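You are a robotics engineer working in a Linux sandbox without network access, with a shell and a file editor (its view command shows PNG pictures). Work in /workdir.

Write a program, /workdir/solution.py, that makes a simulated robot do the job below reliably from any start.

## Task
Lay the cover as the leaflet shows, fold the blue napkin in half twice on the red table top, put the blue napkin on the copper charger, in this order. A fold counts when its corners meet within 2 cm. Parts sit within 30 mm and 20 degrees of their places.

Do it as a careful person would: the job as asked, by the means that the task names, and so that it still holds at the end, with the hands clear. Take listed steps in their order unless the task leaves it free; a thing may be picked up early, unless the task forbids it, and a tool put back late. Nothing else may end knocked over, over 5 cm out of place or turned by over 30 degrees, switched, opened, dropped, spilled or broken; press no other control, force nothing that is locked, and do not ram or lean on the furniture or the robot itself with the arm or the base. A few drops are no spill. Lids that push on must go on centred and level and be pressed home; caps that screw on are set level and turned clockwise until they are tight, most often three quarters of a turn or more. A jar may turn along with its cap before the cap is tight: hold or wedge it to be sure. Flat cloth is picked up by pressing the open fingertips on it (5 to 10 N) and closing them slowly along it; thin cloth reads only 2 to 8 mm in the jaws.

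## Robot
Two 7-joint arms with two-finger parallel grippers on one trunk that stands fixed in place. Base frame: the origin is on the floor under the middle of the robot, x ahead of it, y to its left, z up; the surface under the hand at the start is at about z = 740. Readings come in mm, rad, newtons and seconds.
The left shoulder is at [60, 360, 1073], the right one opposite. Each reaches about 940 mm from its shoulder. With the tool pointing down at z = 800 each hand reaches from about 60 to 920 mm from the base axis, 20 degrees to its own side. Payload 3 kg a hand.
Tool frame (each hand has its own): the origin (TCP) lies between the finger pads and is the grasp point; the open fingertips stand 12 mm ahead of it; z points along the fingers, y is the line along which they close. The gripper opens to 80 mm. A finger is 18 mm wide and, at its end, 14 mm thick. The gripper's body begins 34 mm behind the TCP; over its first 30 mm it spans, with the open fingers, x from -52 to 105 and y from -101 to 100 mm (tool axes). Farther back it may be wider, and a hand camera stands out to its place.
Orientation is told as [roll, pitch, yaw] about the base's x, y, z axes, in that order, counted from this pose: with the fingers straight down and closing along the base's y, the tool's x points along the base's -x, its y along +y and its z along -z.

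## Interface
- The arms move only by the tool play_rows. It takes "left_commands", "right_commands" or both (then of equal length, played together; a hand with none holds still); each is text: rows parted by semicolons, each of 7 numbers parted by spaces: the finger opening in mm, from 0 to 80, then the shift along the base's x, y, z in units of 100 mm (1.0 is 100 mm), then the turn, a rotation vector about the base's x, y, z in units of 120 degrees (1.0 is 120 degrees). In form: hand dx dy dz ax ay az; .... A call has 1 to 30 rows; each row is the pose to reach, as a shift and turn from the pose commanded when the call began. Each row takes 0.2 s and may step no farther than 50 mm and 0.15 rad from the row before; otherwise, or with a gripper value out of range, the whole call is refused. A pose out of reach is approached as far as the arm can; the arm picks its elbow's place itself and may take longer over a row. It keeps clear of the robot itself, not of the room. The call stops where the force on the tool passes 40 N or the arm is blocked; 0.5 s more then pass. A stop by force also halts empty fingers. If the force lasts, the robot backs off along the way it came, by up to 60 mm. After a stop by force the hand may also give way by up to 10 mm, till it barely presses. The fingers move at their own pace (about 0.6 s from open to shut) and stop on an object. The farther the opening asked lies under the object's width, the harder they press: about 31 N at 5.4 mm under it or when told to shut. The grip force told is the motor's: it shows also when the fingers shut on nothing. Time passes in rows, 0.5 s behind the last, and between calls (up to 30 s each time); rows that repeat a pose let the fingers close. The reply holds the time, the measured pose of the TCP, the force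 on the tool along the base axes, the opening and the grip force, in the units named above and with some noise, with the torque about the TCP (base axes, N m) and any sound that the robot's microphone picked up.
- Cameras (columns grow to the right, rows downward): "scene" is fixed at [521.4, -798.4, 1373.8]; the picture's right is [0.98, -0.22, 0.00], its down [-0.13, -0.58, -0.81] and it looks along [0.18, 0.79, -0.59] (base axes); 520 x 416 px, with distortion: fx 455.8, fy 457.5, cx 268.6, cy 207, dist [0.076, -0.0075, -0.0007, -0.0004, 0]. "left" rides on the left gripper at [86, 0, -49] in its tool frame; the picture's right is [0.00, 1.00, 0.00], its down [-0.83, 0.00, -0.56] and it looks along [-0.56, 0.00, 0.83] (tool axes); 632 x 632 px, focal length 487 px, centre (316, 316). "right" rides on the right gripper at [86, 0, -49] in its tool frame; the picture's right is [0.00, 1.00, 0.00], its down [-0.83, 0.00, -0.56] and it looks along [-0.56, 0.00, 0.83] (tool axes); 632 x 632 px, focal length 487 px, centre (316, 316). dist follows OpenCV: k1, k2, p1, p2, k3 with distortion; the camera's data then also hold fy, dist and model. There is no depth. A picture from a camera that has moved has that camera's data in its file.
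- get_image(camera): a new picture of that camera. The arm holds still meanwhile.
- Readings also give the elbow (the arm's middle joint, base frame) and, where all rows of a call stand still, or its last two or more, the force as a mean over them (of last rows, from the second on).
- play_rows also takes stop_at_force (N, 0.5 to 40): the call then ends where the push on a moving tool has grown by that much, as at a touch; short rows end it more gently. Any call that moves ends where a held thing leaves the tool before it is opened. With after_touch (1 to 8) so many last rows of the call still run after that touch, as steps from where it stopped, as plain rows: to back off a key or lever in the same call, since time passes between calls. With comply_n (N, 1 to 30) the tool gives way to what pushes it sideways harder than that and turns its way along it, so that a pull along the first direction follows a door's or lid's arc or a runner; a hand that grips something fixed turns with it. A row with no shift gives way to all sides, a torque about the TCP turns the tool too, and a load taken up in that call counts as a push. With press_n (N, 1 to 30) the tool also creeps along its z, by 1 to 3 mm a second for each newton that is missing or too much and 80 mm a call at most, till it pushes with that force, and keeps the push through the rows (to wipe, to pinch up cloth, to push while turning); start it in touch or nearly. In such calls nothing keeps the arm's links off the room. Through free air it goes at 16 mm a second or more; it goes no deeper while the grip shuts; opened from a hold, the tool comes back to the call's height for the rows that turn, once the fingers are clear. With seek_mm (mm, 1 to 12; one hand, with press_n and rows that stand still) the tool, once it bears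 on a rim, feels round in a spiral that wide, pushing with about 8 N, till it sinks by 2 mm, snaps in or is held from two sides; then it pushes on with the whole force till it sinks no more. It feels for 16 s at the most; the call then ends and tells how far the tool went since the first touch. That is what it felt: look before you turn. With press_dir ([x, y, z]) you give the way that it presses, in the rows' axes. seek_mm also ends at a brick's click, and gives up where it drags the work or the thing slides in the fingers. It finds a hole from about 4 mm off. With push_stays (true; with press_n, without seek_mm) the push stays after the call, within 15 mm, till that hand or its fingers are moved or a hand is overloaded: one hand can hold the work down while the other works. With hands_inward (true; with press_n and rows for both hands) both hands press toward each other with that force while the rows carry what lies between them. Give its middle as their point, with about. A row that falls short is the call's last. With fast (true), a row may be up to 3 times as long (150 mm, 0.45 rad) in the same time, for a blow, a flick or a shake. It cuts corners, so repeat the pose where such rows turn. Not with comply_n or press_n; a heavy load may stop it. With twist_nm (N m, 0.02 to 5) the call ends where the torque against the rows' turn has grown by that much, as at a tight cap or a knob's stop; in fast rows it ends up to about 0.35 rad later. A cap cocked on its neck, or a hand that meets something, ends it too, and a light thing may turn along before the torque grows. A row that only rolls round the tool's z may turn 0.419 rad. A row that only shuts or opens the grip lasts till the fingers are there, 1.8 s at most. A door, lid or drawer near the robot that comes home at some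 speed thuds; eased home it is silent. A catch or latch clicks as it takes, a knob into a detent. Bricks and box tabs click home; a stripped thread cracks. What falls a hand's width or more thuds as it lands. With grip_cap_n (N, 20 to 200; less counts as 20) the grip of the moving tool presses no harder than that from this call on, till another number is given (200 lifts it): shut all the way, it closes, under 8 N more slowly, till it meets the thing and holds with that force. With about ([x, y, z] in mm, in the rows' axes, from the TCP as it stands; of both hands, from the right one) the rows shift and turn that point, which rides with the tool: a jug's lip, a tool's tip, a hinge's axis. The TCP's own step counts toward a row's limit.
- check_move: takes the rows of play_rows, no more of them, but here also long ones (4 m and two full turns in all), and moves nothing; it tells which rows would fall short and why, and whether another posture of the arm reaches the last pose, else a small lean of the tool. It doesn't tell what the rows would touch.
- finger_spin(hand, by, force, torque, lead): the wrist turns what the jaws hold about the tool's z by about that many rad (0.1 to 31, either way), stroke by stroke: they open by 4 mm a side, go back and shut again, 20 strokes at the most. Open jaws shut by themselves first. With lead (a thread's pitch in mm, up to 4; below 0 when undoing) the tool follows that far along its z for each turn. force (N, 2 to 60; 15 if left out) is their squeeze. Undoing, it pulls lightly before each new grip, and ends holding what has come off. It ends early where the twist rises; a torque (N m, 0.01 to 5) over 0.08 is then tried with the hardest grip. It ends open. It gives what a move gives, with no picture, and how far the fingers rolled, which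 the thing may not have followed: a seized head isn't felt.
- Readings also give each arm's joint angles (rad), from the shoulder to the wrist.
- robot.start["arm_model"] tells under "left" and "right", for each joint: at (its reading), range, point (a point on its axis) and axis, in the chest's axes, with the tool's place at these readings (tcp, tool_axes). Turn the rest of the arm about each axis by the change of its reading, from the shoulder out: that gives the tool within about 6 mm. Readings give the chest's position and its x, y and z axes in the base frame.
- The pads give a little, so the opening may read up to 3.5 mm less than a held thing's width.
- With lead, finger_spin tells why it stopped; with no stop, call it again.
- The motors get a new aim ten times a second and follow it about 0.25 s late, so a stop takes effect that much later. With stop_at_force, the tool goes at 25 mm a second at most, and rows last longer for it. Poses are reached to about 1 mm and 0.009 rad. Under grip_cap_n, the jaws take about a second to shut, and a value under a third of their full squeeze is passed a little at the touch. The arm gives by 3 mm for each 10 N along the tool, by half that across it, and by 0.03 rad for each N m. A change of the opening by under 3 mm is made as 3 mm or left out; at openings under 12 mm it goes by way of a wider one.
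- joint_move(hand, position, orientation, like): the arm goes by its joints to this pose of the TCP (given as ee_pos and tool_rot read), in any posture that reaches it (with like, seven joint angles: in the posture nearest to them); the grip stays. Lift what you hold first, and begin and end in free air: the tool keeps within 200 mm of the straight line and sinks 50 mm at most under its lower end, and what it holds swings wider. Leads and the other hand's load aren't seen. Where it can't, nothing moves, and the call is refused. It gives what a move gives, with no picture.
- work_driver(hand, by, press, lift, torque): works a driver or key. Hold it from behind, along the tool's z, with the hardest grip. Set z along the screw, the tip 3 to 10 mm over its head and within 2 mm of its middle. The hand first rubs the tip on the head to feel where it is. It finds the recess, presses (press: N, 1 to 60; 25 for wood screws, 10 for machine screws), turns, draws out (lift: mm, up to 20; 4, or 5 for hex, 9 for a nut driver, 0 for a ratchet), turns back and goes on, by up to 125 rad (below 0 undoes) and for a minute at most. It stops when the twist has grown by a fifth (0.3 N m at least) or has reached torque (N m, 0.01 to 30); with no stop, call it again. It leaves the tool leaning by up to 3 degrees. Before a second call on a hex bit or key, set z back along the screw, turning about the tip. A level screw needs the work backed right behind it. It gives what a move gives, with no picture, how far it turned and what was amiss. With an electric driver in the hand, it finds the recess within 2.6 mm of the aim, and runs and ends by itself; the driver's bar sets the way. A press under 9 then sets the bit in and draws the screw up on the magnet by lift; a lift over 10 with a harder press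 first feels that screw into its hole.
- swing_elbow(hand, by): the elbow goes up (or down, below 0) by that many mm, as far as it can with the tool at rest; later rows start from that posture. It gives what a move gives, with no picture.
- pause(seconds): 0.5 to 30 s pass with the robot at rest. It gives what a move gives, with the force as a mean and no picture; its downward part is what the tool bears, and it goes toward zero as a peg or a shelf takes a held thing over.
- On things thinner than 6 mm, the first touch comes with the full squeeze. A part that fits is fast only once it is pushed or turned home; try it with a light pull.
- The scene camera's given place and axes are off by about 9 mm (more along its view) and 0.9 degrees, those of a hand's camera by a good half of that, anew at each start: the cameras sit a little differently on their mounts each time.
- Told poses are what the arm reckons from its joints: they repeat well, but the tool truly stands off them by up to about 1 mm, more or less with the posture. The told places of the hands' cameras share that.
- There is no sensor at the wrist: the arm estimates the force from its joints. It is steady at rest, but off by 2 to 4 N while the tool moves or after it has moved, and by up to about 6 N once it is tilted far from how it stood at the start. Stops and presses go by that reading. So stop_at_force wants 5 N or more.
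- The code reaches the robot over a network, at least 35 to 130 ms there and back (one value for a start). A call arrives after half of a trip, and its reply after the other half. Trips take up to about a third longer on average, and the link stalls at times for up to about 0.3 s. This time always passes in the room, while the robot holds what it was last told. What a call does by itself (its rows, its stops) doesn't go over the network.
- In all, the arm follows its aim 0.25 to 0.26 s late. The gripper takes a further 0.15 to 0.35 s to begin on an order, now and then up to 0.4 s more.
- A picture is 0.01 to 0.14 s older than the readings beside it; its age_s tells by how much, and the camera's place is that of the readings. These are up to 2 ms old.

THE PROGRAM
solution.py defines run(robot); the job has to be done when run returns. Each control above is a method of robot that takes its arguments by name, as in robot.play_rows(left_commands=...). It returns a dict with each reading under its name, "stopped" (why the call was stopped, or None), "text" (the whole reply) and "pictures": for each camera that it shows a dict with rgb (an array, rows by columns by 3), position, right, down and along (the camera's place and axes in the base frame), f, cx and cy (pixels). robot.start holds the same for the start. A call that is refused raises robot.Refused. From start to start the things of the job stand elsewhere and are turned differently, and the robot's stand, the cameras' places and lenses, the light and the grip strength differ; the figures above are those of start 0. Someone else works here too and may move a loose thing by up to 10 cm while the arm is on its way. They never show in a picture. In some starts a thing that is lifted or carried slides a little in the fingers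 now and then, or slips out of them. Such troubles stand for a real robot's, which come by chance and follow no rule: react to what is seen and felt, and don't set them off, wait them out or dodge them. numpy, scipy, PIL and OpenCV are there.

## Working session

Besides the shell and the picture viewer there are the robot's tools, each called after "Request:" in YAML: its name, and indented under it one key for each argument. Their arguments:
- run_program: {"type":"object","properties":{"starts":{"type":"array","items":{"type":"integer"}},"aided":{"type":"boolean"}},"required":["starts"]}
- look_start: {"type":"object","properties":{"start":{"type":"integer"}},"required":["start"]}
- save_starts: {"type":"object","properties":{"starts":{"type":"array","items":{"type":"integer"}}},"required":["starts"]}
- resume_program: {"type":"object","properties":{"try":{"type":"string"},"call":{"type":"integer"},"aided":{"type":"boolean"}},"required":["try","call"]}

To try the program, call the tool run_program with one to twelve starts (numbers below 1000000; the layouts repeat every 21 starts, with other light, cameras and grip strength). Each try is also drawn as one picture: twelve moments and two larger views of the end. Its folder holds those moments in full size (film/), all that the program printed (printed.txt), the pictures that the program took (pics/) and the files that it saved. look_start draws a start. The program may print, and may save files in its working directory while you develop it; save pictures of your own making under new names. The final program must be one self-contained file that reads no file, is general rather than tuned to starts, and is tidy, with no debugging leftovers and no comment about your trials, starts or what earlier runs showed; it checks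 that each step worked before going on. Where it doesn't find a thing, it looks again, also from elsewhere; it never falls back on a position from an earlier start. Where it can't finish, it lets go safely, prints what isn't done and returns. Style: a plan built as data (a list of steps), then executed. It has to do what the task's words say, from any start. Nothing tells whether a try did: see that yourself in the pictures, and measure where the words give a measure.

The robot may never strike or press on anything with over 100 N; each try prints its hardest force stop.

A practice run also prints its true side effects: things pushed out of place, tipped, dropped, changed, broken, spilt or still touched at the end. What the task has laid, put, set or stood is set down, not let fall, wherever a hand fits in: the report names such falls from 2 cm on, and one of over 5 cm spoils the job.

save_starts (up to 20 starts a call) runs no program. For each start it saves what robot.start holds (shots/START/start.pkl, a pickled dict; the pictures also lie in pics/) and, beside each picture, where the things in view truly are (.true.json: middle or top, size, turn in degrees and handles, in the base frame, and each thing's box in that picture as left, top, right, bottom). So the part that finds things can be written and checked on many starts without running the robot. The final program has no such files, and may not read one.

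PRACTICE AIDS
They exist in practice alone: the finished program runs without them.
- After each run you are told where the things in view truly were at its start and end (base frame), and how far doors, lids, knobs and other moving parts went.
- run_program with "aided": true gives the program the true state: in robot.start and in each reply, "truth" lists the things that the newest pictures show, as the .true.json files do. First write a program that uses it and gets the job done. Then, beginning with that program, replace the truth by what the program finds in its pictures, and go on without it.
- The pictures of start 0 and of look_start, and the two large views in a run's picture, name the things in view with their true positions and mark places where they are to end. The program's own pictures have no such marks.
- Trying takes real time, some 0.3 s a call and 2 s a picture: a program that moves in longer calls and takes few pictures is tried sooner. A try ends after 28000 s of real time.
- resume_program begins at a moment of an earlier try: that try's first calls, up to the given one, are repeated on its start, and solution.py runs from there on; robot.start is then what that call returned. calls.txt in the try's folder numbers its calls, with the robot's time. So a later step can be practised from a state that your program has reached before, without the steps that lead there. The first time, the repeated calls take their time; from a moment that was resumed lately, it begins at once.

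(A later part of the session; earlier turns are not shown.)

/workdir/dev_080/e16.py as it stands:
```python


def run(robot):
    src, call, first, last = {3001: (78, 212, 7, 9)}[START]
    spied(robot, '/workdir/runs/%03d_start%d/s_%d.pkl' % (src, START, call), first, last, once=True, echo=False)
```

```bash
cd /workdir; sed -n 300,560p dev/p8_napkin.py; cat dev/p9_job.py; cat dev/full.py dev/spy.py dev/e15.py dev/e16.py; cat mk2.sh
```

```text
    def draw_out(self, corner, other):
        """Pulls a corner that peeps from the heap into the open, away from the other one."""
        outward = bearing(0.7 * heading(bearing(corner.at - other.at)) - heading(corner.inward))
        start, end = corner.at + 13 * heading(corner.inward), corner.at + 95 * heading(outward)
        p = self.hands.tip("left", start, TABLE_Z + 4, corner.inward)
        self.place.travel("left", raised(p, 45), 0.0)
        self.hands.drag({"left": p}, {"left": self.hands.tip("left", end, TABLE_Z, outward + 180)})
        return Corner(end + 12 * heading(outward), outward + 180, *corner[2:])

    def take_corners(self, shape):
        """Takes a heap by two corners that show side by side; returns whether there were such."""
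        corners = self.corners_near("left", shape.middle + (60, -50), 200)
        second = min(filter(is_clean, corners), key=lambda c: c.shading, default=None)
        first = second and min((c for c in corners if c is not second and 10 < wrap(c.inward - second.inward) < 135),
                               key=lambda c: length(c.at - second.at), default=None)
        if first is None:
            return False
        self.take_corner("left", first if is_clean(first) else self.draw_out(first, second))
        self.hands.carry({"left": self.hands.tip("left", second.at + (65, 215), TABLE_Z + 48, 250)})
        self.take_corner("right", second)
        return True

    def take_hem(self, shape):
        """Takes the napkin by the longest stretch of hem that lies open; returns whether there was one."""
        options = []
        for corner, end, inward in shape.hems():
            ends = sorted([corner.at, end], key=lambda at: -at @ heading(75))
            holds = []
            for hand, near, far in zip(HANDS, ends, ends[::-1]):
                along = bearing(far - near)
                holds.append(self.hands.first_hold(hand, [Hold(near + 28 * heading(inward) + way * heading(along), along)
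                                                          for way in (18, 40, 70, 100)]))
            if all(holds) and length(holds[0].at - holds[1].at) > 180:
                options.append((length(holds[0].at - holds[1].at) - 0.1 * sum(ends)[0] - 300 * corner.shading, holds))
        if options:
            self.place.rest("right")
            for hand, hold in zip(HANDS, max(options, key=lambda option: option[0])[1]):
                self.hands.take(hand, hold)
        return bool(options)

    def take_ends(self, shape):
        """Takes the napkin by a corner, or else by what sticks out most, and lays it out behind that hand.
        The other hand takes a neighbouring corner if one shows, or else the side of its tail."""
        hands, tail, head = self.hands, np.array([40.0, LANE + 40]), np.array([300.0, LANE + 390])
        points = [c.at for c in sorted(shape.corners(), key=lambda c: c.shading)]
        points += sorted(shape.outline[::25], key=lambda at: -length(at - shape.middle))
        holds = [Hold(at, bearing(at - point)) for at, point in zip(shape.inside(points, 26), points)]
        self.place.rest("right")
        hands.take("left", hands.first_hold("left", holds, (0, 180, -40, 40, 140, 220)))
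        behind = bearing(tail - head)
        hands.rise(1150, ["left"], step=25.0)
        hands.carry(*({"left": hands.tip("left", at, z, behind)} for at, z in ((tail, 1150), (head, TABLE_Z + 48))))
        view = self.place.vantage("right", with_z(self.table.base(tail + (70, 70)), TABLE_Z), 380, 40, (22, 12, 0))
        self.place.go("right", *self.place.way_to("right", view), opening=80.0)
        shape = self.shape("right")
        reach = np.linalg.norm(shape.outline - head, axis=1)
        points = [c.at for c in sorted(shape.corners(), key=lambda c: c.shading) if abs(length(c.at - head) - 280) < 45]
        points += sorted(shape.outline[reach > 210][::5], key=lambda at: abs(length(at - head) - reach.max() + 70))
        hands.take("right", hands.first_hold("right", [Hold(at, behind + 180) for at in shape.inside(points, 26)]))

    def spread(self):
        """Hangs the napkin from two points and draws it up over the table's edge, which smooths it.
        If they were not two corners side by side, it lies flatter for the next attempt."""
        hands = self.hands
        hands.zero()
        shape = self.look()
        self.area, self.stalls = shape.area, 0 if shape.area > 1.05 * self.area else self.stalls + 1
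        if self.stalls % 3 == 2 or not (self.take_hem(shape) or self.take_corners(shape)):
            self.take_ends(shape)
        gap = length(np.subtract(*hands.points()))

        def stance(depth, z, lean=0.0):
            return hands.pair(abreast((depth, LANE + max(HALF, gap / 2 + 30)), gap), z, lean)

        hands.carry(hands.shifted((0, 0), 100), stance(100, 1065))
        gap = hands.tauten() - 14
        hands.carry(stance(-40, 1065), stance(-40, 890), stance(20, 820), stance(160, 808))
        hands.carry(stance(287, 808, 28), stance(305, 779, 28), step=18.0)
        hands.let_go(0)
        self.middle = np.array([10 + HALF, LANE + HALF])
        self.expect_open()

    def near_corners(self, expected):
        """A close look at the near end's corners, from over them."""
        self.hands.gather(abreast(expected.mean(axis=0) + (5, 0), length(expected[0] - expected[1]) - 30),
                          TABLE_Z + 130, 80.0)
        return np.array([self.shape(hand).end_corner(at, 0, 90 * SIDE[hand]) for hand, at in zip(HANDS, expected)])

    def drag_out(self, sheet):
        """Draws the open napkin's near end over the table's edge; returns its corners.
        A corner that droops looks shorter than it is."""
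        corners, hands = sheet.corners[:2], self.hands
        for _ in range(3):
            shifts = np.outer(np.where(np.abs(corners[:, 0] + OVERHANG) < 6, 0.0, -OVERHANG - corners[:, 0]), (1, 0))
            start = corners + np.outer((-22, 22), heading(90 + sheet.turn)) + 48 * heading(sheet.turn)
            hands.gather(start, TABLE_Z + 50, 0.0)
            hands.drag(hands.pair(start, TABLE_Z + 5), hands.pair(start + shifts, TABLE_Z))
            corners = self.near_corners(corners + shifts)
            if (np.abs(corners[:, 0] + OVERHANG) < 10).all():
                return corners
        raise Trouble("the napkin's end does not follow the fingers")

    def push_out(self, sheet):
        """Pushes the twice folded napkin's near side over the table's edge; returns its corners."""
        hands, corners = self.hands, sheet.corners[:2]
        behind, side = sheet.corners[2:].mean(axis=0)
        stop = sheet.depth - OVERHANG
        for _ in range(3):
            p = hands.tip("left", (behind + 24, side), TABLE_Z + 1, 0)
            self.place.travel("left", raised(p, 50), 80.0)
            hands.go({"left": p}, step=15.0)
            hands.go({"left": hands.tip("left", (stop, side), TABLE_Z + 1, 0)}, step=5.0)
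            hands.go(hands.shifted((12, 0), 0, ["left"]), hands.shifted((12, 0), 90, ["left"]))
            corners = self.near_corners(corners * (0, 1) - (OVERHANG, 0))
            short = corners[:, 0].max() + OVERHANG
            if short < 4:
                break
            behind, stop = stop + 5, max(stop - short, HALF - 36)
        return corners

    def lift_end(self, corners, insets, thickest, *rise):
        """Takes an overhanging end near its corners and lifts it; returns how far it reaches into each hand."""
        hands = self.hands
        hands.scoop(corners - np.outer(np.multiply(insets, (1, -1)), (0, 1)), thickest)
        line = hands.points() * (0, 1)
        hands.carry(*(hands.pair(line + (depth, 0), height, lean) for depth, height, lean in rise), step=20.0)
        for hand in HANDS:
            self.arms.raise_elbow(hand)
        return np.maximum(-corners[:, 0], OVERHANG - 3)

    def free_corners(self, end, ahead, across, width):
        """The corners of the end that lies on the table while the hands hold up the other."""
        shapes, free = [self.shape(hand) for hand in HANDS], []
        for order, at, outward in zip((shapes, shapes[::-1]), abreast(end, width, across), (across, across + 180)):
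            for shape in order:
                with contextlib.suppress(Trouble):
                    corner = shape.end_corner(at, ahead, outward)
                    if shape.distance(corner) < 12 and shape.real[np.linalg.norm(shape.outline - corner, axis=1) < 25].all():
                        free.append(corner)
                        break
        if len(free) < 2 or abs(length(free[0] - free[1]) - width) > 22:
            raise Trouble("the napkin's free end does not lie flat")
        return np.array(free)

    def fold_over(self, free, ahead, gap, landing, path, aside):
        """Lays the held end on the free one, each hand its own way short of it.
        The path tells distances from there, heights and leans."""
        hands, forward = self.hands, heading(ahead)
        goal = free + np.outer(landing, forward)
        across = bearing(goal[0] - goal[1])
        way, end = np.sign(wrap(across - ahead)), goal.mean(axis=0) + aside * heading(across)
        hands.carry(*(hands.pair(abreast(end + distance * forward, gap, across), TABLE_Z + up, way * lean)
                      for distance, up, lean in path), step=12.0)
        self.middle = free.mean(axis=0) + HALF / 2 * forward

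    def first_fold(self):
        """Lifts the napkin by one edge, lays its lower half crosswise, with one side over the table's edge,
        and the upper half back on it. The upper half lies a little askew, as the second fold will draw it back."""
        hands, lane = self.hands, max(LANE + 30, self.table.local((0, 90))[1])
        depth, high = HALF - 13, TABLE_Z + NAPKIN + 8
        held = self.lift_end(self.drag_out(self.expect_open()), (28, 28), 2.7, (15, 790, 20), (25, 860, 6), (80, high, 0))
        gap, hang = hands.tauten(), NAPKIN - held.mean()
        hands.carry(*(hands.pair(abreast((depth, lane + left), gap, across), high)
                      for left, across in ((80, 60), (30, 30), (-45, 0))))
        hands.carry(*(hands.pair(abreast((depth, lane + left), gap, 0), TABLE_Z + hang + up, -lean)
                      for left, up, lean in TOUCHING_DOWN), step=15.0)
        free = self.free_corners((depth, lane), 90, 0, NAPKIN)
        self.fold_over(free, 90, gap, held + (4, -2), ((153, hang - 143, 15), (158, hang - 184, 15), (0, 19, 28)), 2)
        hands.let_go(-90)
        self.expect(NAPKIN, HALF)

    def second_fold(self):
        """Draws the napkin toward the table's edge by its near end, and lays that end on the far one."""
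        hands, insets = self.hands, (25, 17)
        sheet = self.expect(NAPKIN, HALF)
        corners = self.near_corners(sheet.corners[:2])
        if corners[:, 0].max() > -13:
            corners = self.drag_out(sheet)
        held = self.lift_end(corners, insets, 3.4, (5, 790, 20), (5, 850, 6), (-20, 915, 0))
        line, back, far = hands.points() * (0, 1), -20.0, HALF + 14
        for _ in range(3):
            hands.carry(hands.pair(line + (30, 0), 905, 15), step=15.0)
            free = self.free_corners((far + 10, line[:, 1].mean()), 180, 90, HALF)
            if free[:, 0].mean() < far + 8:
                break
            back -= free[:, 0].mean() - far
            hands.carry(hands.pair(line + (back, 0), 915, 0), step=15.0)
        gap = length(line[0] - line[1])
        self.fold_over(free, 180, gap, held + 11, ((110, 135, 5), (40, 75, 12), (0, 19, 15)),
                       insets[1] + 1 + (gap - length(free[0] - free[1])) / 2)
        hands.open_wide(0)
        self.open_side = -90.0
        self.expect(HALF, HALF)

    def turn_round(self):
        """Turns the folded napkin till its open side faces the table's edge, in two stages to spare the wrists."""
        for _ in range(5):
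            sheet = self.expect(HALF, HALF)
            self.open_side += wrap(sheet.turn - self.open_side, 90)
            remaining = wrap(180 - self.open_side)
            if abs(remaining) < 9:
                return
            self.turn_by(sheet, remaining / math.ceil(abs(remaining) / 58))
        raise Trouble("the folded napkin does not turn with the fingers")

    def turn_by(self, sheet, turn):
        """Shuts the napkin in between the four open fingers, and turns it with them."""
        hands, middle = self.hands, sheet.corners.mean(axis=0)
        across = 90 - turn / 2 + wrap(sheet.turn - 90 + turn / 2, 90)
        span, goal = np.ptp(sheet.corners @ heading(across)), np.array([HALF / 2 + 30, max(middle[1], LANE + 110)])

        def cage(share, room, z):
            line = across + share * (turn + 4 * np.sign(turn))
            points = abreast(middle + share * (goal - middle), span + 16 + 2 * room, line)
            points += abreast((0, 0), 30, line + 90 * np.sign(turn))
            return {hand: hands.tip(hand, at, z, line + half) for hand, at, half in zip(HANDS, points, (180, 0))}

        hands.gather(abreast(middle, span + 45, across), TABLE_Z + 70, 80.0)
        hands.go(cage(0, 13, TABLE_Z + 40), cage(0, 13, TABLE_Z + 9), step=12.0)
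        hands.go(cage(0, 13, TABLE_Z + 1), step=2.0)
        self.open_side, self.middle = self.open_side + turn / 2, goal
        hands.go(*(cage(share, 2, TABLE_Z + 1) for share in np.linspace(0, 1, 28)), step=8.0)
        self.open_side += turn / 2
        hands.go(cage(1, 12, TABLE_Z + 1), cage(1, 12, TABLE_Z + 90), step=15.0)
        hands.go(hands.pair(abreast(goal, 300), TRAVEL_Z), step=45.0)

    def serve(self):
        """Takes all four layers by the open side, and draws the napkin into the middle of the charger."""
        self.place.withdraw()
        self.place.review()
        hands, insets, middle = self.hands, (24, 17), self.table.local(self.table.charger)
        self.lift_end(self.push_out(self.expect(HALF, HALF)), insets, 7.0, (15, 790, 20), (25, 860, 6), (80, 935, 0))
        gap = length(np.subtract(*hands.points()))

        def way(turn, wider):
            return [hands.pair(abreast(middle + ahead * heading(turn) + (0, aside), gap, 90 + turn),
                               CHARGER_WELL_Z + up, lean, wider=wider * (up > 100)) for ahead, aside, up, lean in SERVING]

        ways = [way(turn, wider) for turn, wider in ((-5, 4), (-11, 4), (0, 6), (-17, 6), (-8, 0))]
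        for goals in ways:
            if self.arms.can_play(self.arms.paths(*goals)) and not self.arms.play(self.arms.paths(*goals[:2], step=20.0)):
                break
        else:
            raise Trouble("the arms find no way to the charger")
        hands.check_hold()
        hands.carry(*goals[2:], step=12.0)
        hands.open_wide(180)
        self.middle = middle
        if length(self.expect(HALF, HALF, "right", CHARGER_WELL_Z + 6).corners.mean(axis=0) - middle) > 25:
            raise Undone("the napkin does not lie in the middle of the charger")


# ---------------------------------------------------------------- the job

# Each action checks its own result. After a trouble, release frees the hands and the step is tried again;
# if what earlier steps did is undone, the plan goes back to the step named by redo.
Step = namedtuple("Step", "what action release attempts redo", defaults=[None])


def make_plan(place):
    cover, napkin, spread = Cover(place), Napkin(place), "spread the napkin"
    return [
        Step("look the table over", place.survey, cover.release, 3),
        *(Step("lay the " + name, functools.partial(cover.lay, name), cover.release, 4) for name in COVER),
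        Step(spread, napkin.spread, napkin.release, 12),
        Step("check the cover before folding", cover.check, cover.release, 3),
        Step("fold the napkin in half", napkin.first_fold, napkin.release, 6, spread),
        Step("fold it in half again", napkin.second_fold, napkin.release, 6, spread),
        Step("turn its open side to the edge", napkin.turn_round, napkin.release, 4, spread),
        Step("put the napkin on the charger", napkin.serve, napkin.release, 5, spread),
        Step("check the cover at the end", cover.check, cover.release, 3),
        Step("take the hands away", place.withdraw, cover.release, 3),
    ]


def attempt(robot, what, action):
    """Runs an action; returns the trouble that it met, or None."""
    try:
        action()
    except (Trouble, robot.Refused) as trouble:
        print("%s: %s" % (what, trouble))
        return trouble
    return None


def execute(robot, plan):
    """Returns the steps that are not done."""
    index, failures = 0, Counter()
    while index < len(plan):
        step = plan[index]
        trouble = attempt(robot, step.what, step.action)
        if trouble is None:
            index += 1
            continue
        attempt(robot, "let go", step.release)
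        failures[step.what] += 1
        if isinstance(trouble, Undone) and step.redo:
            index = [earlier.what for earlier in plan].index(step.redo)
        if failures[step.what] >= step.attempts:
            break
    return plan[index:]


def run(robot):
    place = Workplace(robot)
    undone = execute(robot, make_plan(place))
    if undone:
        attempt(robot, "take the hands away", place.withdraw)
        print("Not done: " + "; ".join(step.what for step in undone[:-1] or undone))
    else:
        print("The cover is laid, and the napkin lies folded on the charger.")


class Counting:
    def __init__(self, robot):
        self._r, self.n, self.start, self.Refused = robot, 0, robot.start, robot.Refused
    def __getattr__(self, name):
        f = getattr(self._r, name)
        def g(**k):
            self.n += 1
            return f(**k)
        return g
def dump(w, n, name):
    pickle.dump((vars(w.table) | {'spots': {k: tuple(s) for k, s in w.table.spots.items()}}, w.mounts, n.middle, n.hands.empty, n.open_side), open(name, 'wb'))
def load(w, n, name):
    d, w.mounts, n.middle, n.hands.empty, n.open_side = pickle.load(open(name, 'rb'))
    vars(w.table).update(d); w.table.spots = {k: Spot(*s) for k, s in w.table.spots.items()}
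def spy_cover(w, c):
    def tr(name, t):
        a = w.table.spots[name]; way = c.carrying_way(name, t)
        print('  %.0f %s %s c%d %s->%s lift %d' % (w.arms.reply['clock'], name, t.hand, t.cost, I([*a.xy, a.yaw]), I([*t.goal.xy, t.goal.yaw]), way[0][2] - t.pick.pose[2]), flush=True)
    wrapm(c, 'transfer', before=tr)
    wrapm(c, 'pull', before=lambda name, t: print('  %.0f pull' % w.arms.reply['clock'], name, w.table.spots[name], I(t.start), I(t.end)))
def spied(robot, state=None, first=0, last=None, once=False, echo=False):
    aided = 'truth' in robot.start
    robot = Counting(robot)
    w = Workplace(robot)
    plan = make_plan(w)
    n, c = plan[6].action.__self__, plan[7].action.__self__
    if state: load(w, n, state)
    spy(w, n, aided); spy_cover(w, c)
    log = []
    qf = open('q.txt', 'w')
    def traced(r, *a, **k):
        g = w.arms
        print(robot.n, '%.0f' % g.reply['clock'], *[(I(g.measured(h)), np.round(g.reply[h + '_joint angles'], 1).tolist()) for h in HANDS], (r or '')[:30], file=qf, flush=True)
    wrapm(w.arms, 'play', after=traced); wrapm(w.arms, 'swing_to', after=traced); wrapm(w.arms, 'raise_elbow', after=traced)
    def wrapped(i, step):
        def f():
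            name = 's_%d.pkl' % robot.n
            dump(w, n, name)
            print('== %d %s  call %d T %.0f' % (i, step.what, robot.n, w.arms.reply['clock']), flush=True)
            try: step.action()
            except (Trouble, robot.Refused) as e:
                log.append('%d@%.0f %s' % (i, w.arms.reply['clock'], str(e)[:70])); raise
            if aided and i in (8, 9, 10, 11):
                t = truth_of(w)
                if t:
                    k = np.array(t['own_corners']); D = np.linalg.norm(k[:, None] - k, axis=2)
                    log.append('F%d %s' % (i - 7, I(np.sort(D, axis=1)[:, 1].max()) if i == 8 else I(D.max())))
        return step._replace(action=f)
    steps = [wrapped(i, s) for i, s in enumerate(plan)]
    if first: steps = [s._replace(action=(lambda s=s, done=[]: s.action() if done else done.append(1))) if i < first else s for i, s in enumerate(steps)]
    if once: steps = [s._replace(attempts=1) if i >= 6 else s for i, s in enumerate(steps)]
    import traceback, sys, io
    out = open('log.txt', 'w'); so = sys.stdout; sys.stdout = out
    try:
        undone = execute(robot, steps[:last])
    except Exception:
        traceback.print_exc(file=out); undone = ['crash']; log.append(traceback.format_exc()[-400:])
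    sys.stdout = so; out.close()
    if echo: print(open('log.txt').read()[-1750:])
    print('UNDONE' if undone else 'DONE', log)


import os, pickle
np.set_printoptions(precision=0, suppress=True, linewidth=200)
def truth_of(w, cams=('scene', 'left', 'right')):
    for cam in cams:
        for t in w.arms.robot.get_image(camera=cam).get('truth', []):
            if t['name'] == 'blue napkin': return t
def nap(w, tag=''):
    t = truth_of(w)
    if t is None: return print('   ', tag, 'no truth')
    c = np.array(t['own_corners']); l = np.hstack([w.table.local(c[:, :2]), c[:, 2:] - 740])
    D = [[length(a - b) for a in c] for b in c]
    print('    T %.0f' % w.arms.reply['clock'], tag, np.rint(l).astype(int).tolist(), 'open', t['lies_open'], 'top', int(t['top_z'] - 740), 'sides', [int(D[i][i - 1]) for i in range(4)], 'max', int(np.max(D)), flush=True)
def wrapm(obj, name, before=None, after=None):
    f = getattr(obj, name)
    def g(*a, **k):
        if before: before(*a, **k)
        r = f(*a, **k)
        if after: after(r, *a, **k)
        return r
    setattr(obj, name, g)
def I(a): return np.rint(np.asarray(a, float)).astype(int).tolist()
def spy(w, n, aided=True):
    g = w.arms
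    def stop(s, paths, *a, **o):
        if s and 'stop_at_force' not in o:
            print('   STOP', g.reply['clock'], s, [l[:160] for l in g.reply['text'].split('\n') if 'reach' in l or 'clear' in l or 'short' in l], {h: (I(g.measured(h)), I(p[-1]), I(g.reply[h + '_elbow'])) for h, p in paths.items()}, flush=True)
    wrapm(g, 'play', after=stop)
    wrapm(g, 'can_play', after=lambda r, p: print('   can', r, [I(g.reply[h + '_elbow']) for h in HANDS], flush=True))
    T = (lambda tag: nap(w, tag)) if aided else (lambda tag: None)
    def looked(sh, *a, **k):
        s = sh.sheet(); print('  look %.0f' % g.reply['clock'], I(s.corners), 'size %.0f %.0f turn %.0f miss %s fill %.2f' % (*s[1:4], I(s[4]), s[5]), flush=True); T('')
    wrapm(n, 'look', after=looked)
    wrapm(n, 'corners_near', after=lambda r, h, *a: print('  corners', h, [(I(c.at), int(c.inward), int(c.angle), c.legs, round(c.shading, 2)) for c in r], flush=True))
    wrapm(n.hands, 'pinch', after=lambda r, h, *a: print('  pinch', h, r, I([*a[0].at, a[0].yaw]), g.width(h), n.hands.empty[h], flush=True))
    wrapm(n.hands, 'tauten', after=lambda r: (print('  taut %.0f' % r, I(n.hands.points())), T('')))
    def sc(c, t): print('  scoop', I(c)); T('before')
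    wrapm(n.hands, 'scoop', before=sc, after=lambda r, c, t: print('   widths', [g.width(h) for h in HANDS], flush=True))
    wrapm(n.hands, 'let_go', before=lambda *a: (print('  let go', I(n.hands.points()), [g.width(h) for h in HANDS]), T('held')))
    wrapm(n.hands, 'open_wide', before=lambda *a: (print('  open', I(n.hands.points()), [g.width(h) for h in HANDS], [I(g.aim[h][3:]) for h in HANDS]), T('held')))
    for way in ('take_hem', 'take_corners', 'take_ends'): wrapm(n, way, after=lambda r, s, way=way: print('  ' + way, r, 'area %.2f' % (s.area / NAPKIN ** 2), flush=True))
    wrapm(n, 'free_corners', after=lambda *a: T('free'))
    nc = Shape.end_corner
    def near(self, e, *a):
        r = nc(self, e, *a); print('    end', I(r), 'expected', I(e), flush=True); return r
    Shape.end_corner = near
LAID = {13: '015_start13', 15: '015_start15', 17: '015_start17'}
START = int(os.getcwd().split('start')[-1]) if 'start' in os.getcwd() else 0
RUN = int(os.getcwd().split('/')[-1].split('_')[0]) if os.getcwd().split('/')[-1][:1].isdigit() else 0
def resumed(robot, fresh=False):
    w = Workplace(robot)
    d, w.mounts = pickle.load(open('/workdir/runs/%s/laid.pkl' % LAID[START], 'rb'))
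    vars(w.table).update(d); w.table.spots = {n: Spot(*s) for n, s in w.table.spots.items()}
    w.table.cloth[:] = False
    if fresh: w.find_edge(); print('edge', w.table.edge, w.table.ahead, w.table.charger)
    else: w.table.edge, w.table.ahead = 450 - w.table.charger[0], 0.0
    n = Napkin(w); spy(w, n)
    return w, n


def run(robot):
    spied(robot, once=True)


def run(robot):
    src, call, first, last = {3001: (80, 264, 6, 7)}[START]
    spied(robot, '/workdir/runs/%03d_start%d/s_%d.pkl' % (src, START, call), first, last, once=False, echo=False)
#!/bin/sh
cd /workdir && ./mk.sh p1_motion.py p2_view.py p3_parts.py p4_table.py p5_cell.py p6_cover.py p7_cloth.py p8_napkin.py "$@"
```

```bash
cd /workdir; cat dev/p5_cell.py dev/p6_cover.py
```

```text
# ---------------------------------------------------------------- looking and getting about

TRAVEL_Z = 880.0
REST = {hand: pose((430, 430 * SIDE[hand]), 1050) for hand in HANDS}
# Views of the charger: distance, yaw against the arm's direction, offset of the point looked at.
RIM_VIEWS = ((380, 35, 0), (470, 0, 0), (200, 0, 130), (380, -30, 0), (340, -70, 0), (220, -60, 130))
# Views along the table's edge: the hand, and how far left of the charger it stands.
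EDGE_VIEWS = (("right", -130), ("left", 560))
# Points to look at, ahead of and left of the charger.
OVERVIEW = ((110, 500), (110, 260), (130, 20), (130, -220))
SEARCH = [(ahead, left) for ahead in (220, 60, -100) for left in range(-360, 760, 180)]


class Workplace:
    """The arms, their cameras and what they have shown of the table."""

    def __init__(self, robot):
        self.arms, self.table = Arms(robot), Table()
        self.mounts = {hand: NO_MOUNT_ERROR for hand in HANDS}

    def view(self, hand):
        return View(self.arms.picture(hand), self.mounts[hand])

    def go(self, hand, *poses, **options):
        stopped = self.arms.move(hand, *poses, **options)
        if stopped:
            raise Trouble("the %s hand did not get there (%s)" % (hand, stopped))

    def way_to(self, hand, p):
        """Poses that take the empty hand to p over everything on the table."""
        here, p = self.arms.aim[hand], unwound(hand, p)
        ends = [at_height(q, max(q[2], TRAVEL_Z)) for q in (here, p)]
        if self.table.edge is not None:
            heights, points = self.table.heights(8.0), hand_points(80.0)
            if path_headroom(heights, points, drawn_in(hand, ends)) < 10:
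                inside = [q - [max(0.0, q[0] - self.table.charger[0] - 30), 0, -40, 0, 0, 0] for q in ends]
                ends = [ends[0], *inside, ends[1]]
        return drawn_in(hand, [here, *ends, p])[1:] or [p]

    def travel(self, hand, p, opening=80.0):
        """Takes the empty hand to p, by way of its rest if the arm finds no other."""
        self.rest(OTHER[hand])
        if self.arms.move(hand, *self.way_to(hand, p), opening=opening):
            self.rest(hand)
            self.go(hand, *self.way_to(hand, p), opening=opening)

    def rest(self, *hands):
        for hand in hands:
            stuck = not self.arms.arrived(hand, REST[hand], 10.0) and self.arms.move(hand, *self.way_to(hand, REST[hand]))
            if (stuck or self.arms.wound_up(hand)) and self.arms.aim[hand][2] > TRAVEL_Z - 5:
                self.arms.swing_to(hand, REST[hand])
            if not self.arms.arrived(hand, REST[hand], 10.0):
                raise Trouble("the %s hand did not get to its rest" % hand)

    def withdraw(self):
        """Both hands go to rest: first the one that is farther out, unless the other hems it in."""
        order = sorted(HANDS, key=lambda hand: -self.arms.aim[hand][0])
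        with contextlib.suppress(Trouble):
            self.rest(*order)
        self.rest(*order[::-1])

    def vantage(self, hand, target, distance, yaw, pitches):
        """A safe pose within reach from which the hand's camera looks at the target, or None."""
        heights = None if self.table.edge is None else self.table.heights(15.0)
        for pitch in pitches:
            p = unwound(hand, viewpoint(target, distance, yaw, pitch))
            room = math.inf if heights is None else headroom(heights, carried(hand_points(80.0), p))
            apart = SIDE[hand] * p[1] > -130 or length(p[:2] - REST[OTHER[hand]][:2]) > 330
            if stretch(hand, p) < ARM_REACH - 8 and reachable(hand, p) and apart and room > 20 and p[2] > TABLE_Z + 90:
                return p
        return None

    def look_at(self, xy, distance, hand=None, swing=0.0, pitches=(15, 0, -12, -22)):
        """A view of that point of the table, if possible by the hand named, or else by the nearer one."""
        for h in sorted(HANDS, key=lambda h: (h != hand, length(xy - shoulder(h)[:2]))):
            yaw = swing + 0.6 * bearing(xy - shoulder(h)[:2])
            p = self.vantage(h, with_z(xy, TABLE_Z), distance, yaw, pitches)
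            if p is not None:
                self.travel(h, p)
                return self.view(h)
        return None

    def take_stock(self, view):
        """Enters all that a view shows; returns the names of the parts found in it."""
        self.table.note(view)
        charger, found = find_charger(view), set()
        if charger and length(charger[0] - self.table.charger) > 10:
            self.table.move_charger(charger[0])
        for name in PARTS:
            spot = find_part(view, name)
            if spot is not None:
                self.table.spots[name] = spot
                found.add(name)
            elif name in self.table.spots and not still_there(view, name, self.table.spots[name]):
                del self.table.spots[name]
        return found

    def find_charger(self):
        searches = [lambda h=h: self.view(h) for h in HANDS[::-1]]
        searches += [lambda y=y: self.look_at(np.array([650.0, y]), 480) for y in (-150, 150, -400, 400)]
        for search in searches:
            view = search()
            found = view and find_charger(view)
            if found:
                return found[0]
        raise Trouble("the charger is not to be seen")

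    def review(self):
        """Looks at the charger and what stands round it; returns the names of the parts found."""
        view = self.look_at(self.table.from_charger(70, 0), 500, pitches=(15, 22, 0, -12))
        return self.take_stock(view) if view else set()

    def calibrate(self, hand, centre):
        """Finds how this hand's camera sits on its mount; returns the charger's middle and the views."""
        outward, views = bearing(centre - shoulder(hand)[:2]), []
        for distance, swing, offset in RIM_VIEWS:
            yaw = outward + SIDE[hand] * swing
            p = self.vantage(hand, with_z(centre - offset * heading(yaw), CHARGER_RIM_Z), distance, yaw,
                             (15, 0, -12, -22) if distance > 400 else (0, -12, -22))
            if p is not None:
                self.travel(hand, p)
                views.append(self.view(hand))
                found = None if offset else find_charger(views[-1])
                centre = found[0] if found else centre
        for _ in range(2):
            sightings = [(view, rim_pixels(view, centre)) for view in views]
            sightings = [(view, rim) for view, rim in sightings if len(rim) >= 25]
            if len(sightings) < 3:
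                raise Trouble("too few views of the charger's rim")
            mount, centre, misfit = fit_mount(sightings, centre)
            views = [view.remount(mount) for view in views]
        if misfit > 1.5:
            raise Trouble("the views of the charger's rim disagree")
        self.mounts[hand] = mount
        return centre, views

    def find_edge(self):
        views = []
        for hand, left in EDGE_VIEWS:
            self.travel(hand, pose(self.table.charger + (-130, left), 980, -90 * SIDE[hand]))
            views.append(self.view(hand))
            self.table.note(views[-1])
        if not self.table.find_edge(views):
            raise Trouble("the table's edge is not to be seen")

    def survey(self):
        centre, centres = self.find_charger(), []
        for hand in HANDS[::-1]:
            centre, views = self.calibrate(hand, centre)
            centres.append(centre)
            for view in views:
                self.table.note(view)
        self.table.charger = np.mean(centres, axis=0)
        for point in OVERVIEW:
            view = self.look_at(self.table.from_charger(*point), 480)
            if view:
                self.take_stock(view)
        self.find_edge()
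        for name in PARTS:
            if name not in self.table.spots:
                self.search(name, self.hint())

    def search(self, name, near):
        """Looks the table over for a part, beginning near that point."""
        points = sorted((self.table.from_charger(*point) for point in SEARCH), key=lambda xy: length(xy - near))
        for xy in [near] + points:
            view = self.look_at(xy, 380)
            if view and name in self.take_stock(view):
                return
        raise Trouble("the %s is not to be seen" % name)

    def hint(self):
        """The middle of a small patch of the top that is neither bare nor accounted for."""
        table = self.table
        odd = table.seen & ~table.bare & (table.heights(10.0) <= 0) & table.on_top(table.points, 20)
        labels, count = ndimage.label(morph(odd, cv2.MORPH_OPEN, 5))
        if count == 0:
            return table.charger
        return table.points[labels == np.argmax(np.bincount(labels.ravel())[1:]) + 1].mean(axis=0)


# ---------------------------------------------------------------- laying the cover

# The leaflet's steps in their order: each part's place ahead of and left of the charger's middle.
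COVER = {"fork": (-20, 184), "spoon": (-20, -189), "glass": (149, -140),
         "favour box": (159, 129), "tea light": (194, 0)}
PLACE_WITHIN, TURN_WITHIN = 11.0, 7.0
HOVER = 65.0


class Cover:
    """Brings the loose parts to their places round the charger."""

    def __init__(self, place):
        self.place, self.arms, self.table = place, place.arms, place.table

    def goals(self):
        return {name: Spot(self.table.from_charger(*at), self.table.ahead) for name, at in COVER.items()}

    def in_place(self, name, slack=1.0):
        spot, goal, symmetry = self.table.spots[name], self.goals()[name], PARTS[name].symmetry
        turn = abs(wrap(spot.yaw - goal.yaw, symmetry)) if symmetry else 0.0
        return length(spot.xy - goal.xy) <= slack * PLACE_WITHIN and turn <= slack * TURN_WITHIN

    def inspect(self, name, hand=None, near=None):
        """Looks closely at a part, and for it if it is not where it was."""
        near = self.table.spots[name].xy if near is None and name in self.table.spots else near
        if near is None:
            near = self.place.hint()
        for distance, swing in ((310, 0), (350, 50), (350, -50)):
            view = self.place.look_at(near, distance, hand, swing, pitches=(10, 0, 20, -12, -22))
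            if view and name in self.place.take_stock(view):
                if length(self.table.spots[name].xy - near) < 40:
                    return
                near = self.table.spots[name].xy
        self.place.search(name, near)

    def lay(self, name):
        later = list(COVER)[list(COVER).index(name) + 1:]
        self.place.review()
        for missing in [n for n in COVER if n not in self.table.spots]:
            self.inspect(missing)
        looked, moves = set(), 0
        for _ in range(30):
            if name not in self.table.spots:
                self.inspect(name)
            if self.in_place(name, slack=1.0 if moves < 5 else 2.0):
                return
            mover, transfer = Planner(self.table).next_move(name, self.goals(), later)
            near = self.table.spots[mover].xy
            if (mover, transfer.hand) in looked:
                looked, moves = set(), moves + 1
                near = (self.pull if isinstance(transfer, Pull) else self.transfer)(mover, transfer)
            self.inspect(mover, transfer.hand, near)
            looked.add((mover, transfer.hand))
        raise Trouble("the %s does not stay in its place" % name)

    def check(self):
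        """Looks at the laid cover, and lays again what has left its place."""
        found = self.place.review()
        for name in COVER:
            if name not in found or not self.in_place(name, slack=1.5):
                self.inspect(name)
            if not self.in_place(name, slack=1.8):
                self.lay(name)

    def release(self):
        """Sets down whatever part is held, where it is."""
        for hand in HANDS:
            if self.arms.opening[hand] == 0 and self.arms.width(hand) > 2.0:
                self.set_down(hand, at_height(self.arms.aim[hand], TOUCH_Z))
                self.arms.grip(hand, min(80.0, self.arms.width(hand) + 14))
                self.arms.move(hand, raised(self.arms.aim[hand], HOVER), step=25.0)

    def pull(self, name, pull):
        """Draws cutlery nearer; returns where it is to be looked for afterwards."""
        hand, start = pull.hand, self.table.spots[name]
        self.place.travel(hand, raised(pull.start, HOVER))
        if not still_there(self.place.view(hand), name, start):
            return start.xy
        self.arms.grip(hand, 0.0)
        self.arms.move(hand, raised(pull.start, 22.0), step=15.0, stop_at_force=7.0)
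        self.arms.move(hand, raised(pull.start, -2.0), step=3.0, stop_at_force=5.0)
        if self.arms.measured(hand)[2] < pull.start[2] + PARTS[name].height:
            self.arms.move(hand, at_height(pull.end, self.arms.aim[hand][2]), step=5.0, press_n=4.0, press_dir=[0, 0, -1])
        self.arms.move(hand, raised(self.arms.aim[hand], HOVER), step=15.0)
        return start.xy + self.arms.aim[hand][:2] - pull.start[:2]

    def transfer(self, name, transfer):
        """One pick and place; returns where the part is to be looked for afterwards."""
        hand, start = transfer.hand, self.table.spots[name]
        way = self.carrying_way(name, transfer)
        self.place.travel(hand, raised(transfer.pick.pose, HOVER), transfer.pick.opening)
        if not still_there(self.place.view(hand), name, start):
            return start.xy
        try:
            self.pick(hand, name, transfer.pick.pose)
            self.place.go(hand, way[0], step=20.0)
            self.check_hold(hand, name)
            self.place.go(hand, *way[1:])
            self.check_hold(hand, name)
            if self.set_down(hand, transfer.place.pose):
                self.table.spots[name] = transfer.goal
            else:
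                self.place.go(hand, *way[::-1])
                raise Trouble("something is in the way at its place")
        except Trouble as trouble:
            print("moving the %s: %s" % (name, trouble))
            if self.holds(hand, name):
                self.set_down(hand, at_height(self.arms.aim[hand], transfer.place.pose[2]))
        self.arms.grip(hand, min(80.0, max(transfer.place.opening, self.arms.width(hand))))
        here = self.arms.aim[hand]
        self.arms.move(hand, at_height(here, max(here[2], PARTS[name].grip_z + HOVER)), step=25.0)
        return here[:2]

    def holds(self, hand, name):
        return self.arms.opening[hand] == 0 and self.arms.width(hand) > 0.4 * PARTS[name].width

    def check_hold(self, hand, name):
        if not self.holds(hand, name):
            raise Trouble("it is not in the fingers")

    def pick(self, hand, name, p):
        self.arms.move(hand, p, step=5.0, stop_at_force=7.0)
        if self.arms.measured(hand)[2] > p[2] + 3.0:
            raise Trouble("the fingers met something on the way down")
        self.arms.grip(hand, 0.0)
        self.check_hold(hand, name)

    def set_down(self, hand, p):
        """Lowers the held part till it stands; returns whether it is the table that takes it."""
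        for force in (6.0, 9.0):
            self.arms.move(hand, raised(p, -2.0), step=5.0, stop_at_force=force)
            if self.arms.measured(hand)[2] < p[2] + 3.0:
                break
        return self.arms.measured(hand)[2] < p[2] + 7.0

    def carrying_way(self, name, transfer):
        """The lowest path on which the hand and its load clear everything."""
        hand, pick, place = transfer.hand, transfer.pick.pose, transfer.place.pose
        foot = with_z(placed(dense(PARTS[name].outline), self.table.spots[name]), TABLE_Z)
        load = (foot - pick[:3]) @ tool_axes(pick)
        points = np.vstack([hand_points(PARTS[name].width), load])
        heights = self.table.heights(8.0, without=(name,), cloth_height=55.0)
        for lift in (28, 42, 56, 70, 85, 110, 150):
            ends = raised(pick, lift), raised(place, lift)
            middle = (ends[0] + ends[1]) / 2
            for back in (0, 40, -40, 90):
                way = drawn_in(hand, [ends[0], middle - [back, 0, 0, 0, 0, 0], ends[1]])
                if self.table.on_top(middle[:2] - [back, 0], 50) and path_headroom(heights, points, way) > 10:
                    return way
        return drawn_in(hand, [raised(pick, 120), raised(place, 120)])
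```

```bash
cd /workdir; ./mk2.sh p9_job.py spy.py full.py e15.py; python -c "import solution"; ls runs/082_start3001/pics | head -80
```

```text
2094 ../solution.py
340_left.json
340_left.png
341_scene.json
341_scene.png
343_left.json
343_left.png
354_right.json
354_right.png
384_scene.json
384_scene.png
387_scene.json
387_scene.png
393_left.json
393_left.png
395_left.json
395_left.png
396_scene.json
396_scene.png
401_left.json
401_left.png
402_scene.json
402_scene.png
434_scene.json
434_scene.png
437_scene.json
437_scene.png
443_left.json
443_left.png
444_scene.json
444_scene.png
448_left.json
448_left.png
449_scene.json
449_scene.png
503_scene.json
503_scene.png
506_scene.json
506_scene.png
512_left.json
512_left.png
513_scene.json
513_scene.png
517_left.json
517_left.png
518_scene.json
518_scene.png
537_right.json
537_right.png
557_scene.json
557_scene.png
560_scene.json
560_scene.png
566_left.json
566_left.png
567_scene.json
567_scene.png
572_left.json
572_left.png
573_scene.json
573_scene.png
575_left.json
575_left.png
586_right.json
586_right.png
609_scene.json
609_scene.png
612_scene.json
612_scene.png
618_left.json
618_left.png
619_scene.json
619_scene.png
624_left.json
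624_left.png
625_scene.json
625_scene.png
627_left.json
627_left.png
643_left.json
643_left.png
```

Request:
run_program:
  starts: [3001,3020,3002,3003,3010,3017]
  aided: true

```text
start 3001: the program ran to its end; ended at 688 s after 371 calls; force stops 0; side effects: none; picture: runs/083_start3001/film.png
truly, at the start (base frame, mm): dessert fork middle [845.0, 333.0, 746.0], turned -72.0 degrees; dessert spoon middle [725.0, 281.0, 747.0], turned -84.0 degrees; blue shot glass middle [820.0, 122.0, 774.0], turned -116.0 degrees; pink favour box middle [777.0, -384.0, 761.0], turned -53.0 degrees; gold tea light middle [701.0, 106.0, 755.0], turned -86.0 degrees; blue napkin middle [588.0, 220.0, 758.0], its own corners [[619.0, 304.0, 742.0], [673.0, 174.0, 741.0], [638.0, 104.0, 741.0], [505.0, 228.0, 741.0]], 29% lying open; red table top top [810.0, 0.0, 740.0], turned -90.0 degrees; cover charger top [650.0, -170.0, 745.0], turned -90.0 degrees; copper charger middle [650.0, -170.0, 747.0], turned -90.0 degrees; leaflet middle [968.0, -25.0, 873.0], turned -90.0 degrees
truly, at the end (base frame, mm): dessert fork middle [628.0, 14.0, 746.0], turned 0.0 degrees; dessert spoon middle [627.0, -359.0, 747.0], turned 0.0 degrees; blue shot glass middle [796.0, -312.0, 774.0], turned -176.0 degrees; pink favour box middle [807.0, -42.0, 761.0], turned -90.0 degrees; gold tea light middle [843.0, -171.0, 755.0], turned -131.0 degrees; blue napkin middle [647.0, -164.0, 747.0], its own corners [[561.0, -240.0, 748.0], [562.0, -238.0, 746.0], [559.0, -236.0, 751.0], [562.0, -240.0, 751.0]], 26% lying open; red table top top [810.0, 0.0, 740.0], turned -90.0 degrees; cover charger top [644.0, -167.0, 745.0], turned -88.0 degrees
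DONE ['F1 5', 'F2 7', 'F3 5', 'F4 6']

start 3020: the program ran to its end; ended at 642 s after 352 calls; force stops 0; side effects: none; picture: runs/083_start3020/film.png
truly, at the start (base frame, mm): dessert fork middle [882.0, 181.0, 746.0], turned -104.0 degrees; dessert spoon middle [756.0, 203.0, 747.0], turned -93.0 degrees; blue shot glass middle [702.0, 33.0, 774.0], turned -123.0 degrees; pink favour box middle [801.0, -474.0, 761.0], turned -84.0 degrees; gold tea light middle [785.0, -49.0, 755.0], turned -119.0 degrees; blue napkin middle [588.0, 120.0, 758.0], its own corners [[619.0, 204.0, 742.0], [673.0, 74.0, 741.0], [638.0, 4.0, 741.0], [505.0, 128.0, 741.0]], 29% lying open; red table top top [810.0, -100.0, 740.0], turned -90.0 degrees; cover charger top [650.0, -270.0, 745.0], turned -90.0 degrees; copper charger middle [650.0, -270.0, 747.0], turned -90.0 degrees
truly, at the end (base frame, mm): dessert fork middle [629.0, -86.0, 746.0], turned 0.0 degrees; dessert spoon middle [629.0, -461.0, 747.0], turned 0.0 degrees; blue shot glass middle [799.0, -411.0, 774.0], turned -138.0 degrees; pink favour box middle [808.0, -140.0, 761.0], turned -180.0 degrees; gold tea light middle [843.0, -270.0, 755.0], turned -134.0 degrees; blue napkin middle [653.0, -263.0, 748.0], its own corners [[571.0, -337.0, 747.0], [570.0, -334.0, 746.0], [562.0, -331.0, 750.0], [565.0, -335.0, 750.0]], 27% lying open; red table top top [810.0, -100.0, 740.0], turned -90.0 degrees; cover charger top [650.0, -270.0, 745.0], turned -90.0 degrees; copper charger middle [650.0, -270.0, 747.0], turned -90.0 degrees
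DONE ['F1 7', 'F2 10', 'F3 9', 'F4 11']

start 3002: the program ran to its end; ended at 553 s after 319 calls; force stops 0; side effects: none; picture: runs/083_start3002/film.png
truly, at the start (base frame, mm): dessert fork middle [919.0, 310.0, 746.0], turned -71.0 degrees; dessert spoon middle [759.0, 304.0, 747.0], turned -84.0 degrees; blue shot glass middle [730.0, 100.0, 774.0], turned -95.0 degrees; pink favour box middle [806.0, -434.0, 761.0], turned -113.0 degrees; gold tea light middle [809.0, 76.0, 755.0], turned -112.0 degrees; blue napkin middle [588.0, 220.0, 758.0], its own corners [[619.0, 304.0, 742.0], [673.0, 174.0, 741.0], [638.0, 104.0, 741.0], [505.0, 228.0, 741.0]], 29% lying open; red table top top [810.0, 0.0, 740.0], turned -90.0 degrees; cover charger top [650.0, -170.0, 745.0], turned -90.0 degrees; copper charger middle [650.0, -170.0, 747.0], turned -90.0 degrees; leaflet middle [989.0, -81.0, 873.0], turned -95.0 degrees
truly, at the end (base frame, mm): dessert fork middle [662.0, 16.0, 746.0], turned 57.0 degrees; dessert spoon middle [628.0, -361.0, 747.0], turned -1.0 degrees; blue shot glass middle [798.0, -311.0, 774.0], turned -111.0 degrees; pink favour box middle [809.0, -43.0, 761.0], turned 179.0 degrees; gold tea light middle [748.0, -171.0, 755.0], turned 175.0 degrees; blue napkin middle [634.0, 231.0, 743.0], its own corners [[469.0, 400.0, 744.0], [786.0, 393.0, 741.0], [790.0, 70.0, 741.0], [474.0, 74.0, 744.0]], 91% lying open; red table top top [810.0, 0.0, 740.0], turned -90.0 degrees; cover charger top [552.0, -172.0, 745.0], turned -67.0 degrees
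UNDONE ['7@553 the fork is not to be seen']

start 3003: the program ran to its end; ended at 698 s after 393 calls; force stops 0; side effects: none; picture: runs/083_start3003/film.png
truly, at the start (base frame, mm): dessert fork middle [831.0, 276.0, 746.0], turned -92.0 degrees; dessert spoon middle [764.0, 339.0, 747.0], turned -94.0 degrees; blue shot glass middle [736.0, 137.0, 774.0], turned -62.0 degrees; pink favour box middle [856.0, -436.0, 761.0], turned -82.0 degrees; gold tea light middle [813.0, 104.0, 755.0], turned -95.0 degrees; blue napkin middle [588.0, 220.0, 758.0], its own corners [[619.0, 305.0, 742.0], [673.0, 174.0, 741.0], [638.0, 104.0, 741.0], [505.0, 228.0, 741.0]], 29% lying open; red table top top [810.0, 0.0, 740.0], turned -90.0 degrees; cover charger top [650.0, -170.0, 745.0], turned -90.0 degrees; copper charger middle [650.0, -170.0, 747.0], turned -90.0 degrees
truly, at the end (base frame, mm): dessert fork middle [627.0, 14.0, 746.0], turned 0.0 degrees; dessert spoon middle [627.0, -360.0, 747.0], turned 0.0 degrees; blue shot glass middle [797.0, -311.0, 774.0], turned -79.0 degrees; pink favour box middle [806.0, -43.0, 761.0], turned -91.0 degrees; gold tea light middle [841.0, -172.0, 755.0], turned 176.0 degrees; blue napkin middle [646.0, -163.0, 748.0], its own corners [[564.0, -242.0, 747.0], [562.0, -237.0, 746.0], [558.0, -233.0, 751.0], [562.0, -236.0, 750.0]], 26% lying open; cover charger top [645.0, -168.0, 745.0], turned -89.0 degrees
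DONE ['F1 11', 'F2 13', 'F3 10', 'F4 12']

start 3010: the program ran to its end; ended at 591 s after 325 calls; force stops 0; side effects: none; picture: runs/083_start3010/film.png
truly, at the start (base frame, mm): dessert fork middle [856.0, 373.0, 746.0], turned -95.0 degrees; dessert spoon middle [741.0, 402.0, 747.0], turned -103.0 degrees; blue shot glass middle [840.0, 228.0, 774.0], turned -97.0 degrees; pink favour box middle [871.0, -311.0, 761.0], turned -49.0 degrees; gold tea light middle [731.0, 201.0, 755.0], turned -123.0 degrees; blue napkin middle [588.0, 320.0, 758.0], its own corners [[619.0, 404.0, 742.0], [673.0, 274.0, 741.0], [638.0, 204.0, 741.0], [505.0, 328.0, 741.0]], 29% lying open; red table top top [810.0, 100.0, 740.0], turned -90.0 degrees; cover charger top [650.0, -70.0, 745.0], turned -90.0 degrees; copper charger middle [650.0, -70.0, 747.0], turned -90.0 degrees
truly, at the end (base frame, mm): dessert fork middle [631.0, 112.0, 746.0], turned 0.0 degrees; dessert spoon middle [630.0, -260.0, 747.0], turned 0.0 degrees; blue shot glass middle [796.0, -210.0, 774.0], turned -173.0 degrees; pink favour box middle [807.0, 60.0, 761.0], turned 0.0 degrees; gold tea light middle [841.0, -70.0, 755.0], turned 146.0 degrees; blue napkin middle [561.0, 277.0, 742.0], its own corners [[558.0, 161.0, 741.0], [555.0, 165.0, 741.0], [559.0, 165.0, 745.0], [559.0, 166.0, 744.0]], 26% lying open; red table top top [810.0, 100.0, 740.0], turned -90.0 degrees; cover charger top [650.0, -70.0, 745.0], turned -90.0 degrees
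UNDONE ['F1 8', 'F2 6', '10@582 the hands did not get there (fell short)']

start 3017: the program ran to its end; ended at 686 s after 371 calls; force stops 0; side effects: none; picture: runs/083_start3017/film.png
truly, at the start (base frame, mm): dessert fork middle [823.0, 237.0, 746.0], turned -71.0 degrees; dessert spoon middle [727.0, 195.0, 747.0], turned -85.0 degrees; blue shot glass middle [734.0, 10.0, 774.0], turned -78.0 degrees; pink favour box middle [896.0, -380.0, 761.0], turned -64.0 degrees; gold tea light middle [732.0, -69.0, 755.0], turned -70.0 degrees; blue napkin middle [588.0, 120.0, 758.0], its own corners [[619.0, 205.0, 742.0], [673.0, 74.0, 741.0], [638.0, 4.0, 741.0], [505.0, 128.0, 741.0]], 29% lying open; red table top top [810.0, -100.0, 740.0], turned -90.0 degrees; cover charger top [650.0, -270.0, 745.0], turned -90.0 degrees; copper charger middle [650.0, -270.0, 747.0], turned -90.0 degrees
truly, at the end (base frame, mm): dessert fork middle [626.0, -85.0, 746.0], turned 0.0 degrees; dessert spoon middle [631.0, -457.0, 747.0], turned 0.0 degrees; blue shot glass middle [798.0, -409.0, 774.0], turned -107.0 degrees; pink favour box middle [806.0, -139.0, 761.0], turned -90.0 degrees; gold tea light middle [842.0, -269.0, 755.0], turned -129.0 degrees; blue napkin middle [648.0, -260.0, 748.0], its own corners [[570.0, -340.0, 746.0], [560.0, -331.0, 746.0], [557.0, -333.0, 750.0], [565.0, -334.0, 750.0]], 26% lying open; red table top top [810.0, -100.0, 740.0], turned -90.0 degrees; cover charger top [645.0, -268.0, 745.0], turned -89.0 degrees; copper charger middle [645.0, -268.0, 747.0], turned -89.0 degrees
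DONE ['F1 14', 'F2 14', 'F3 13', 'F4 15']
```

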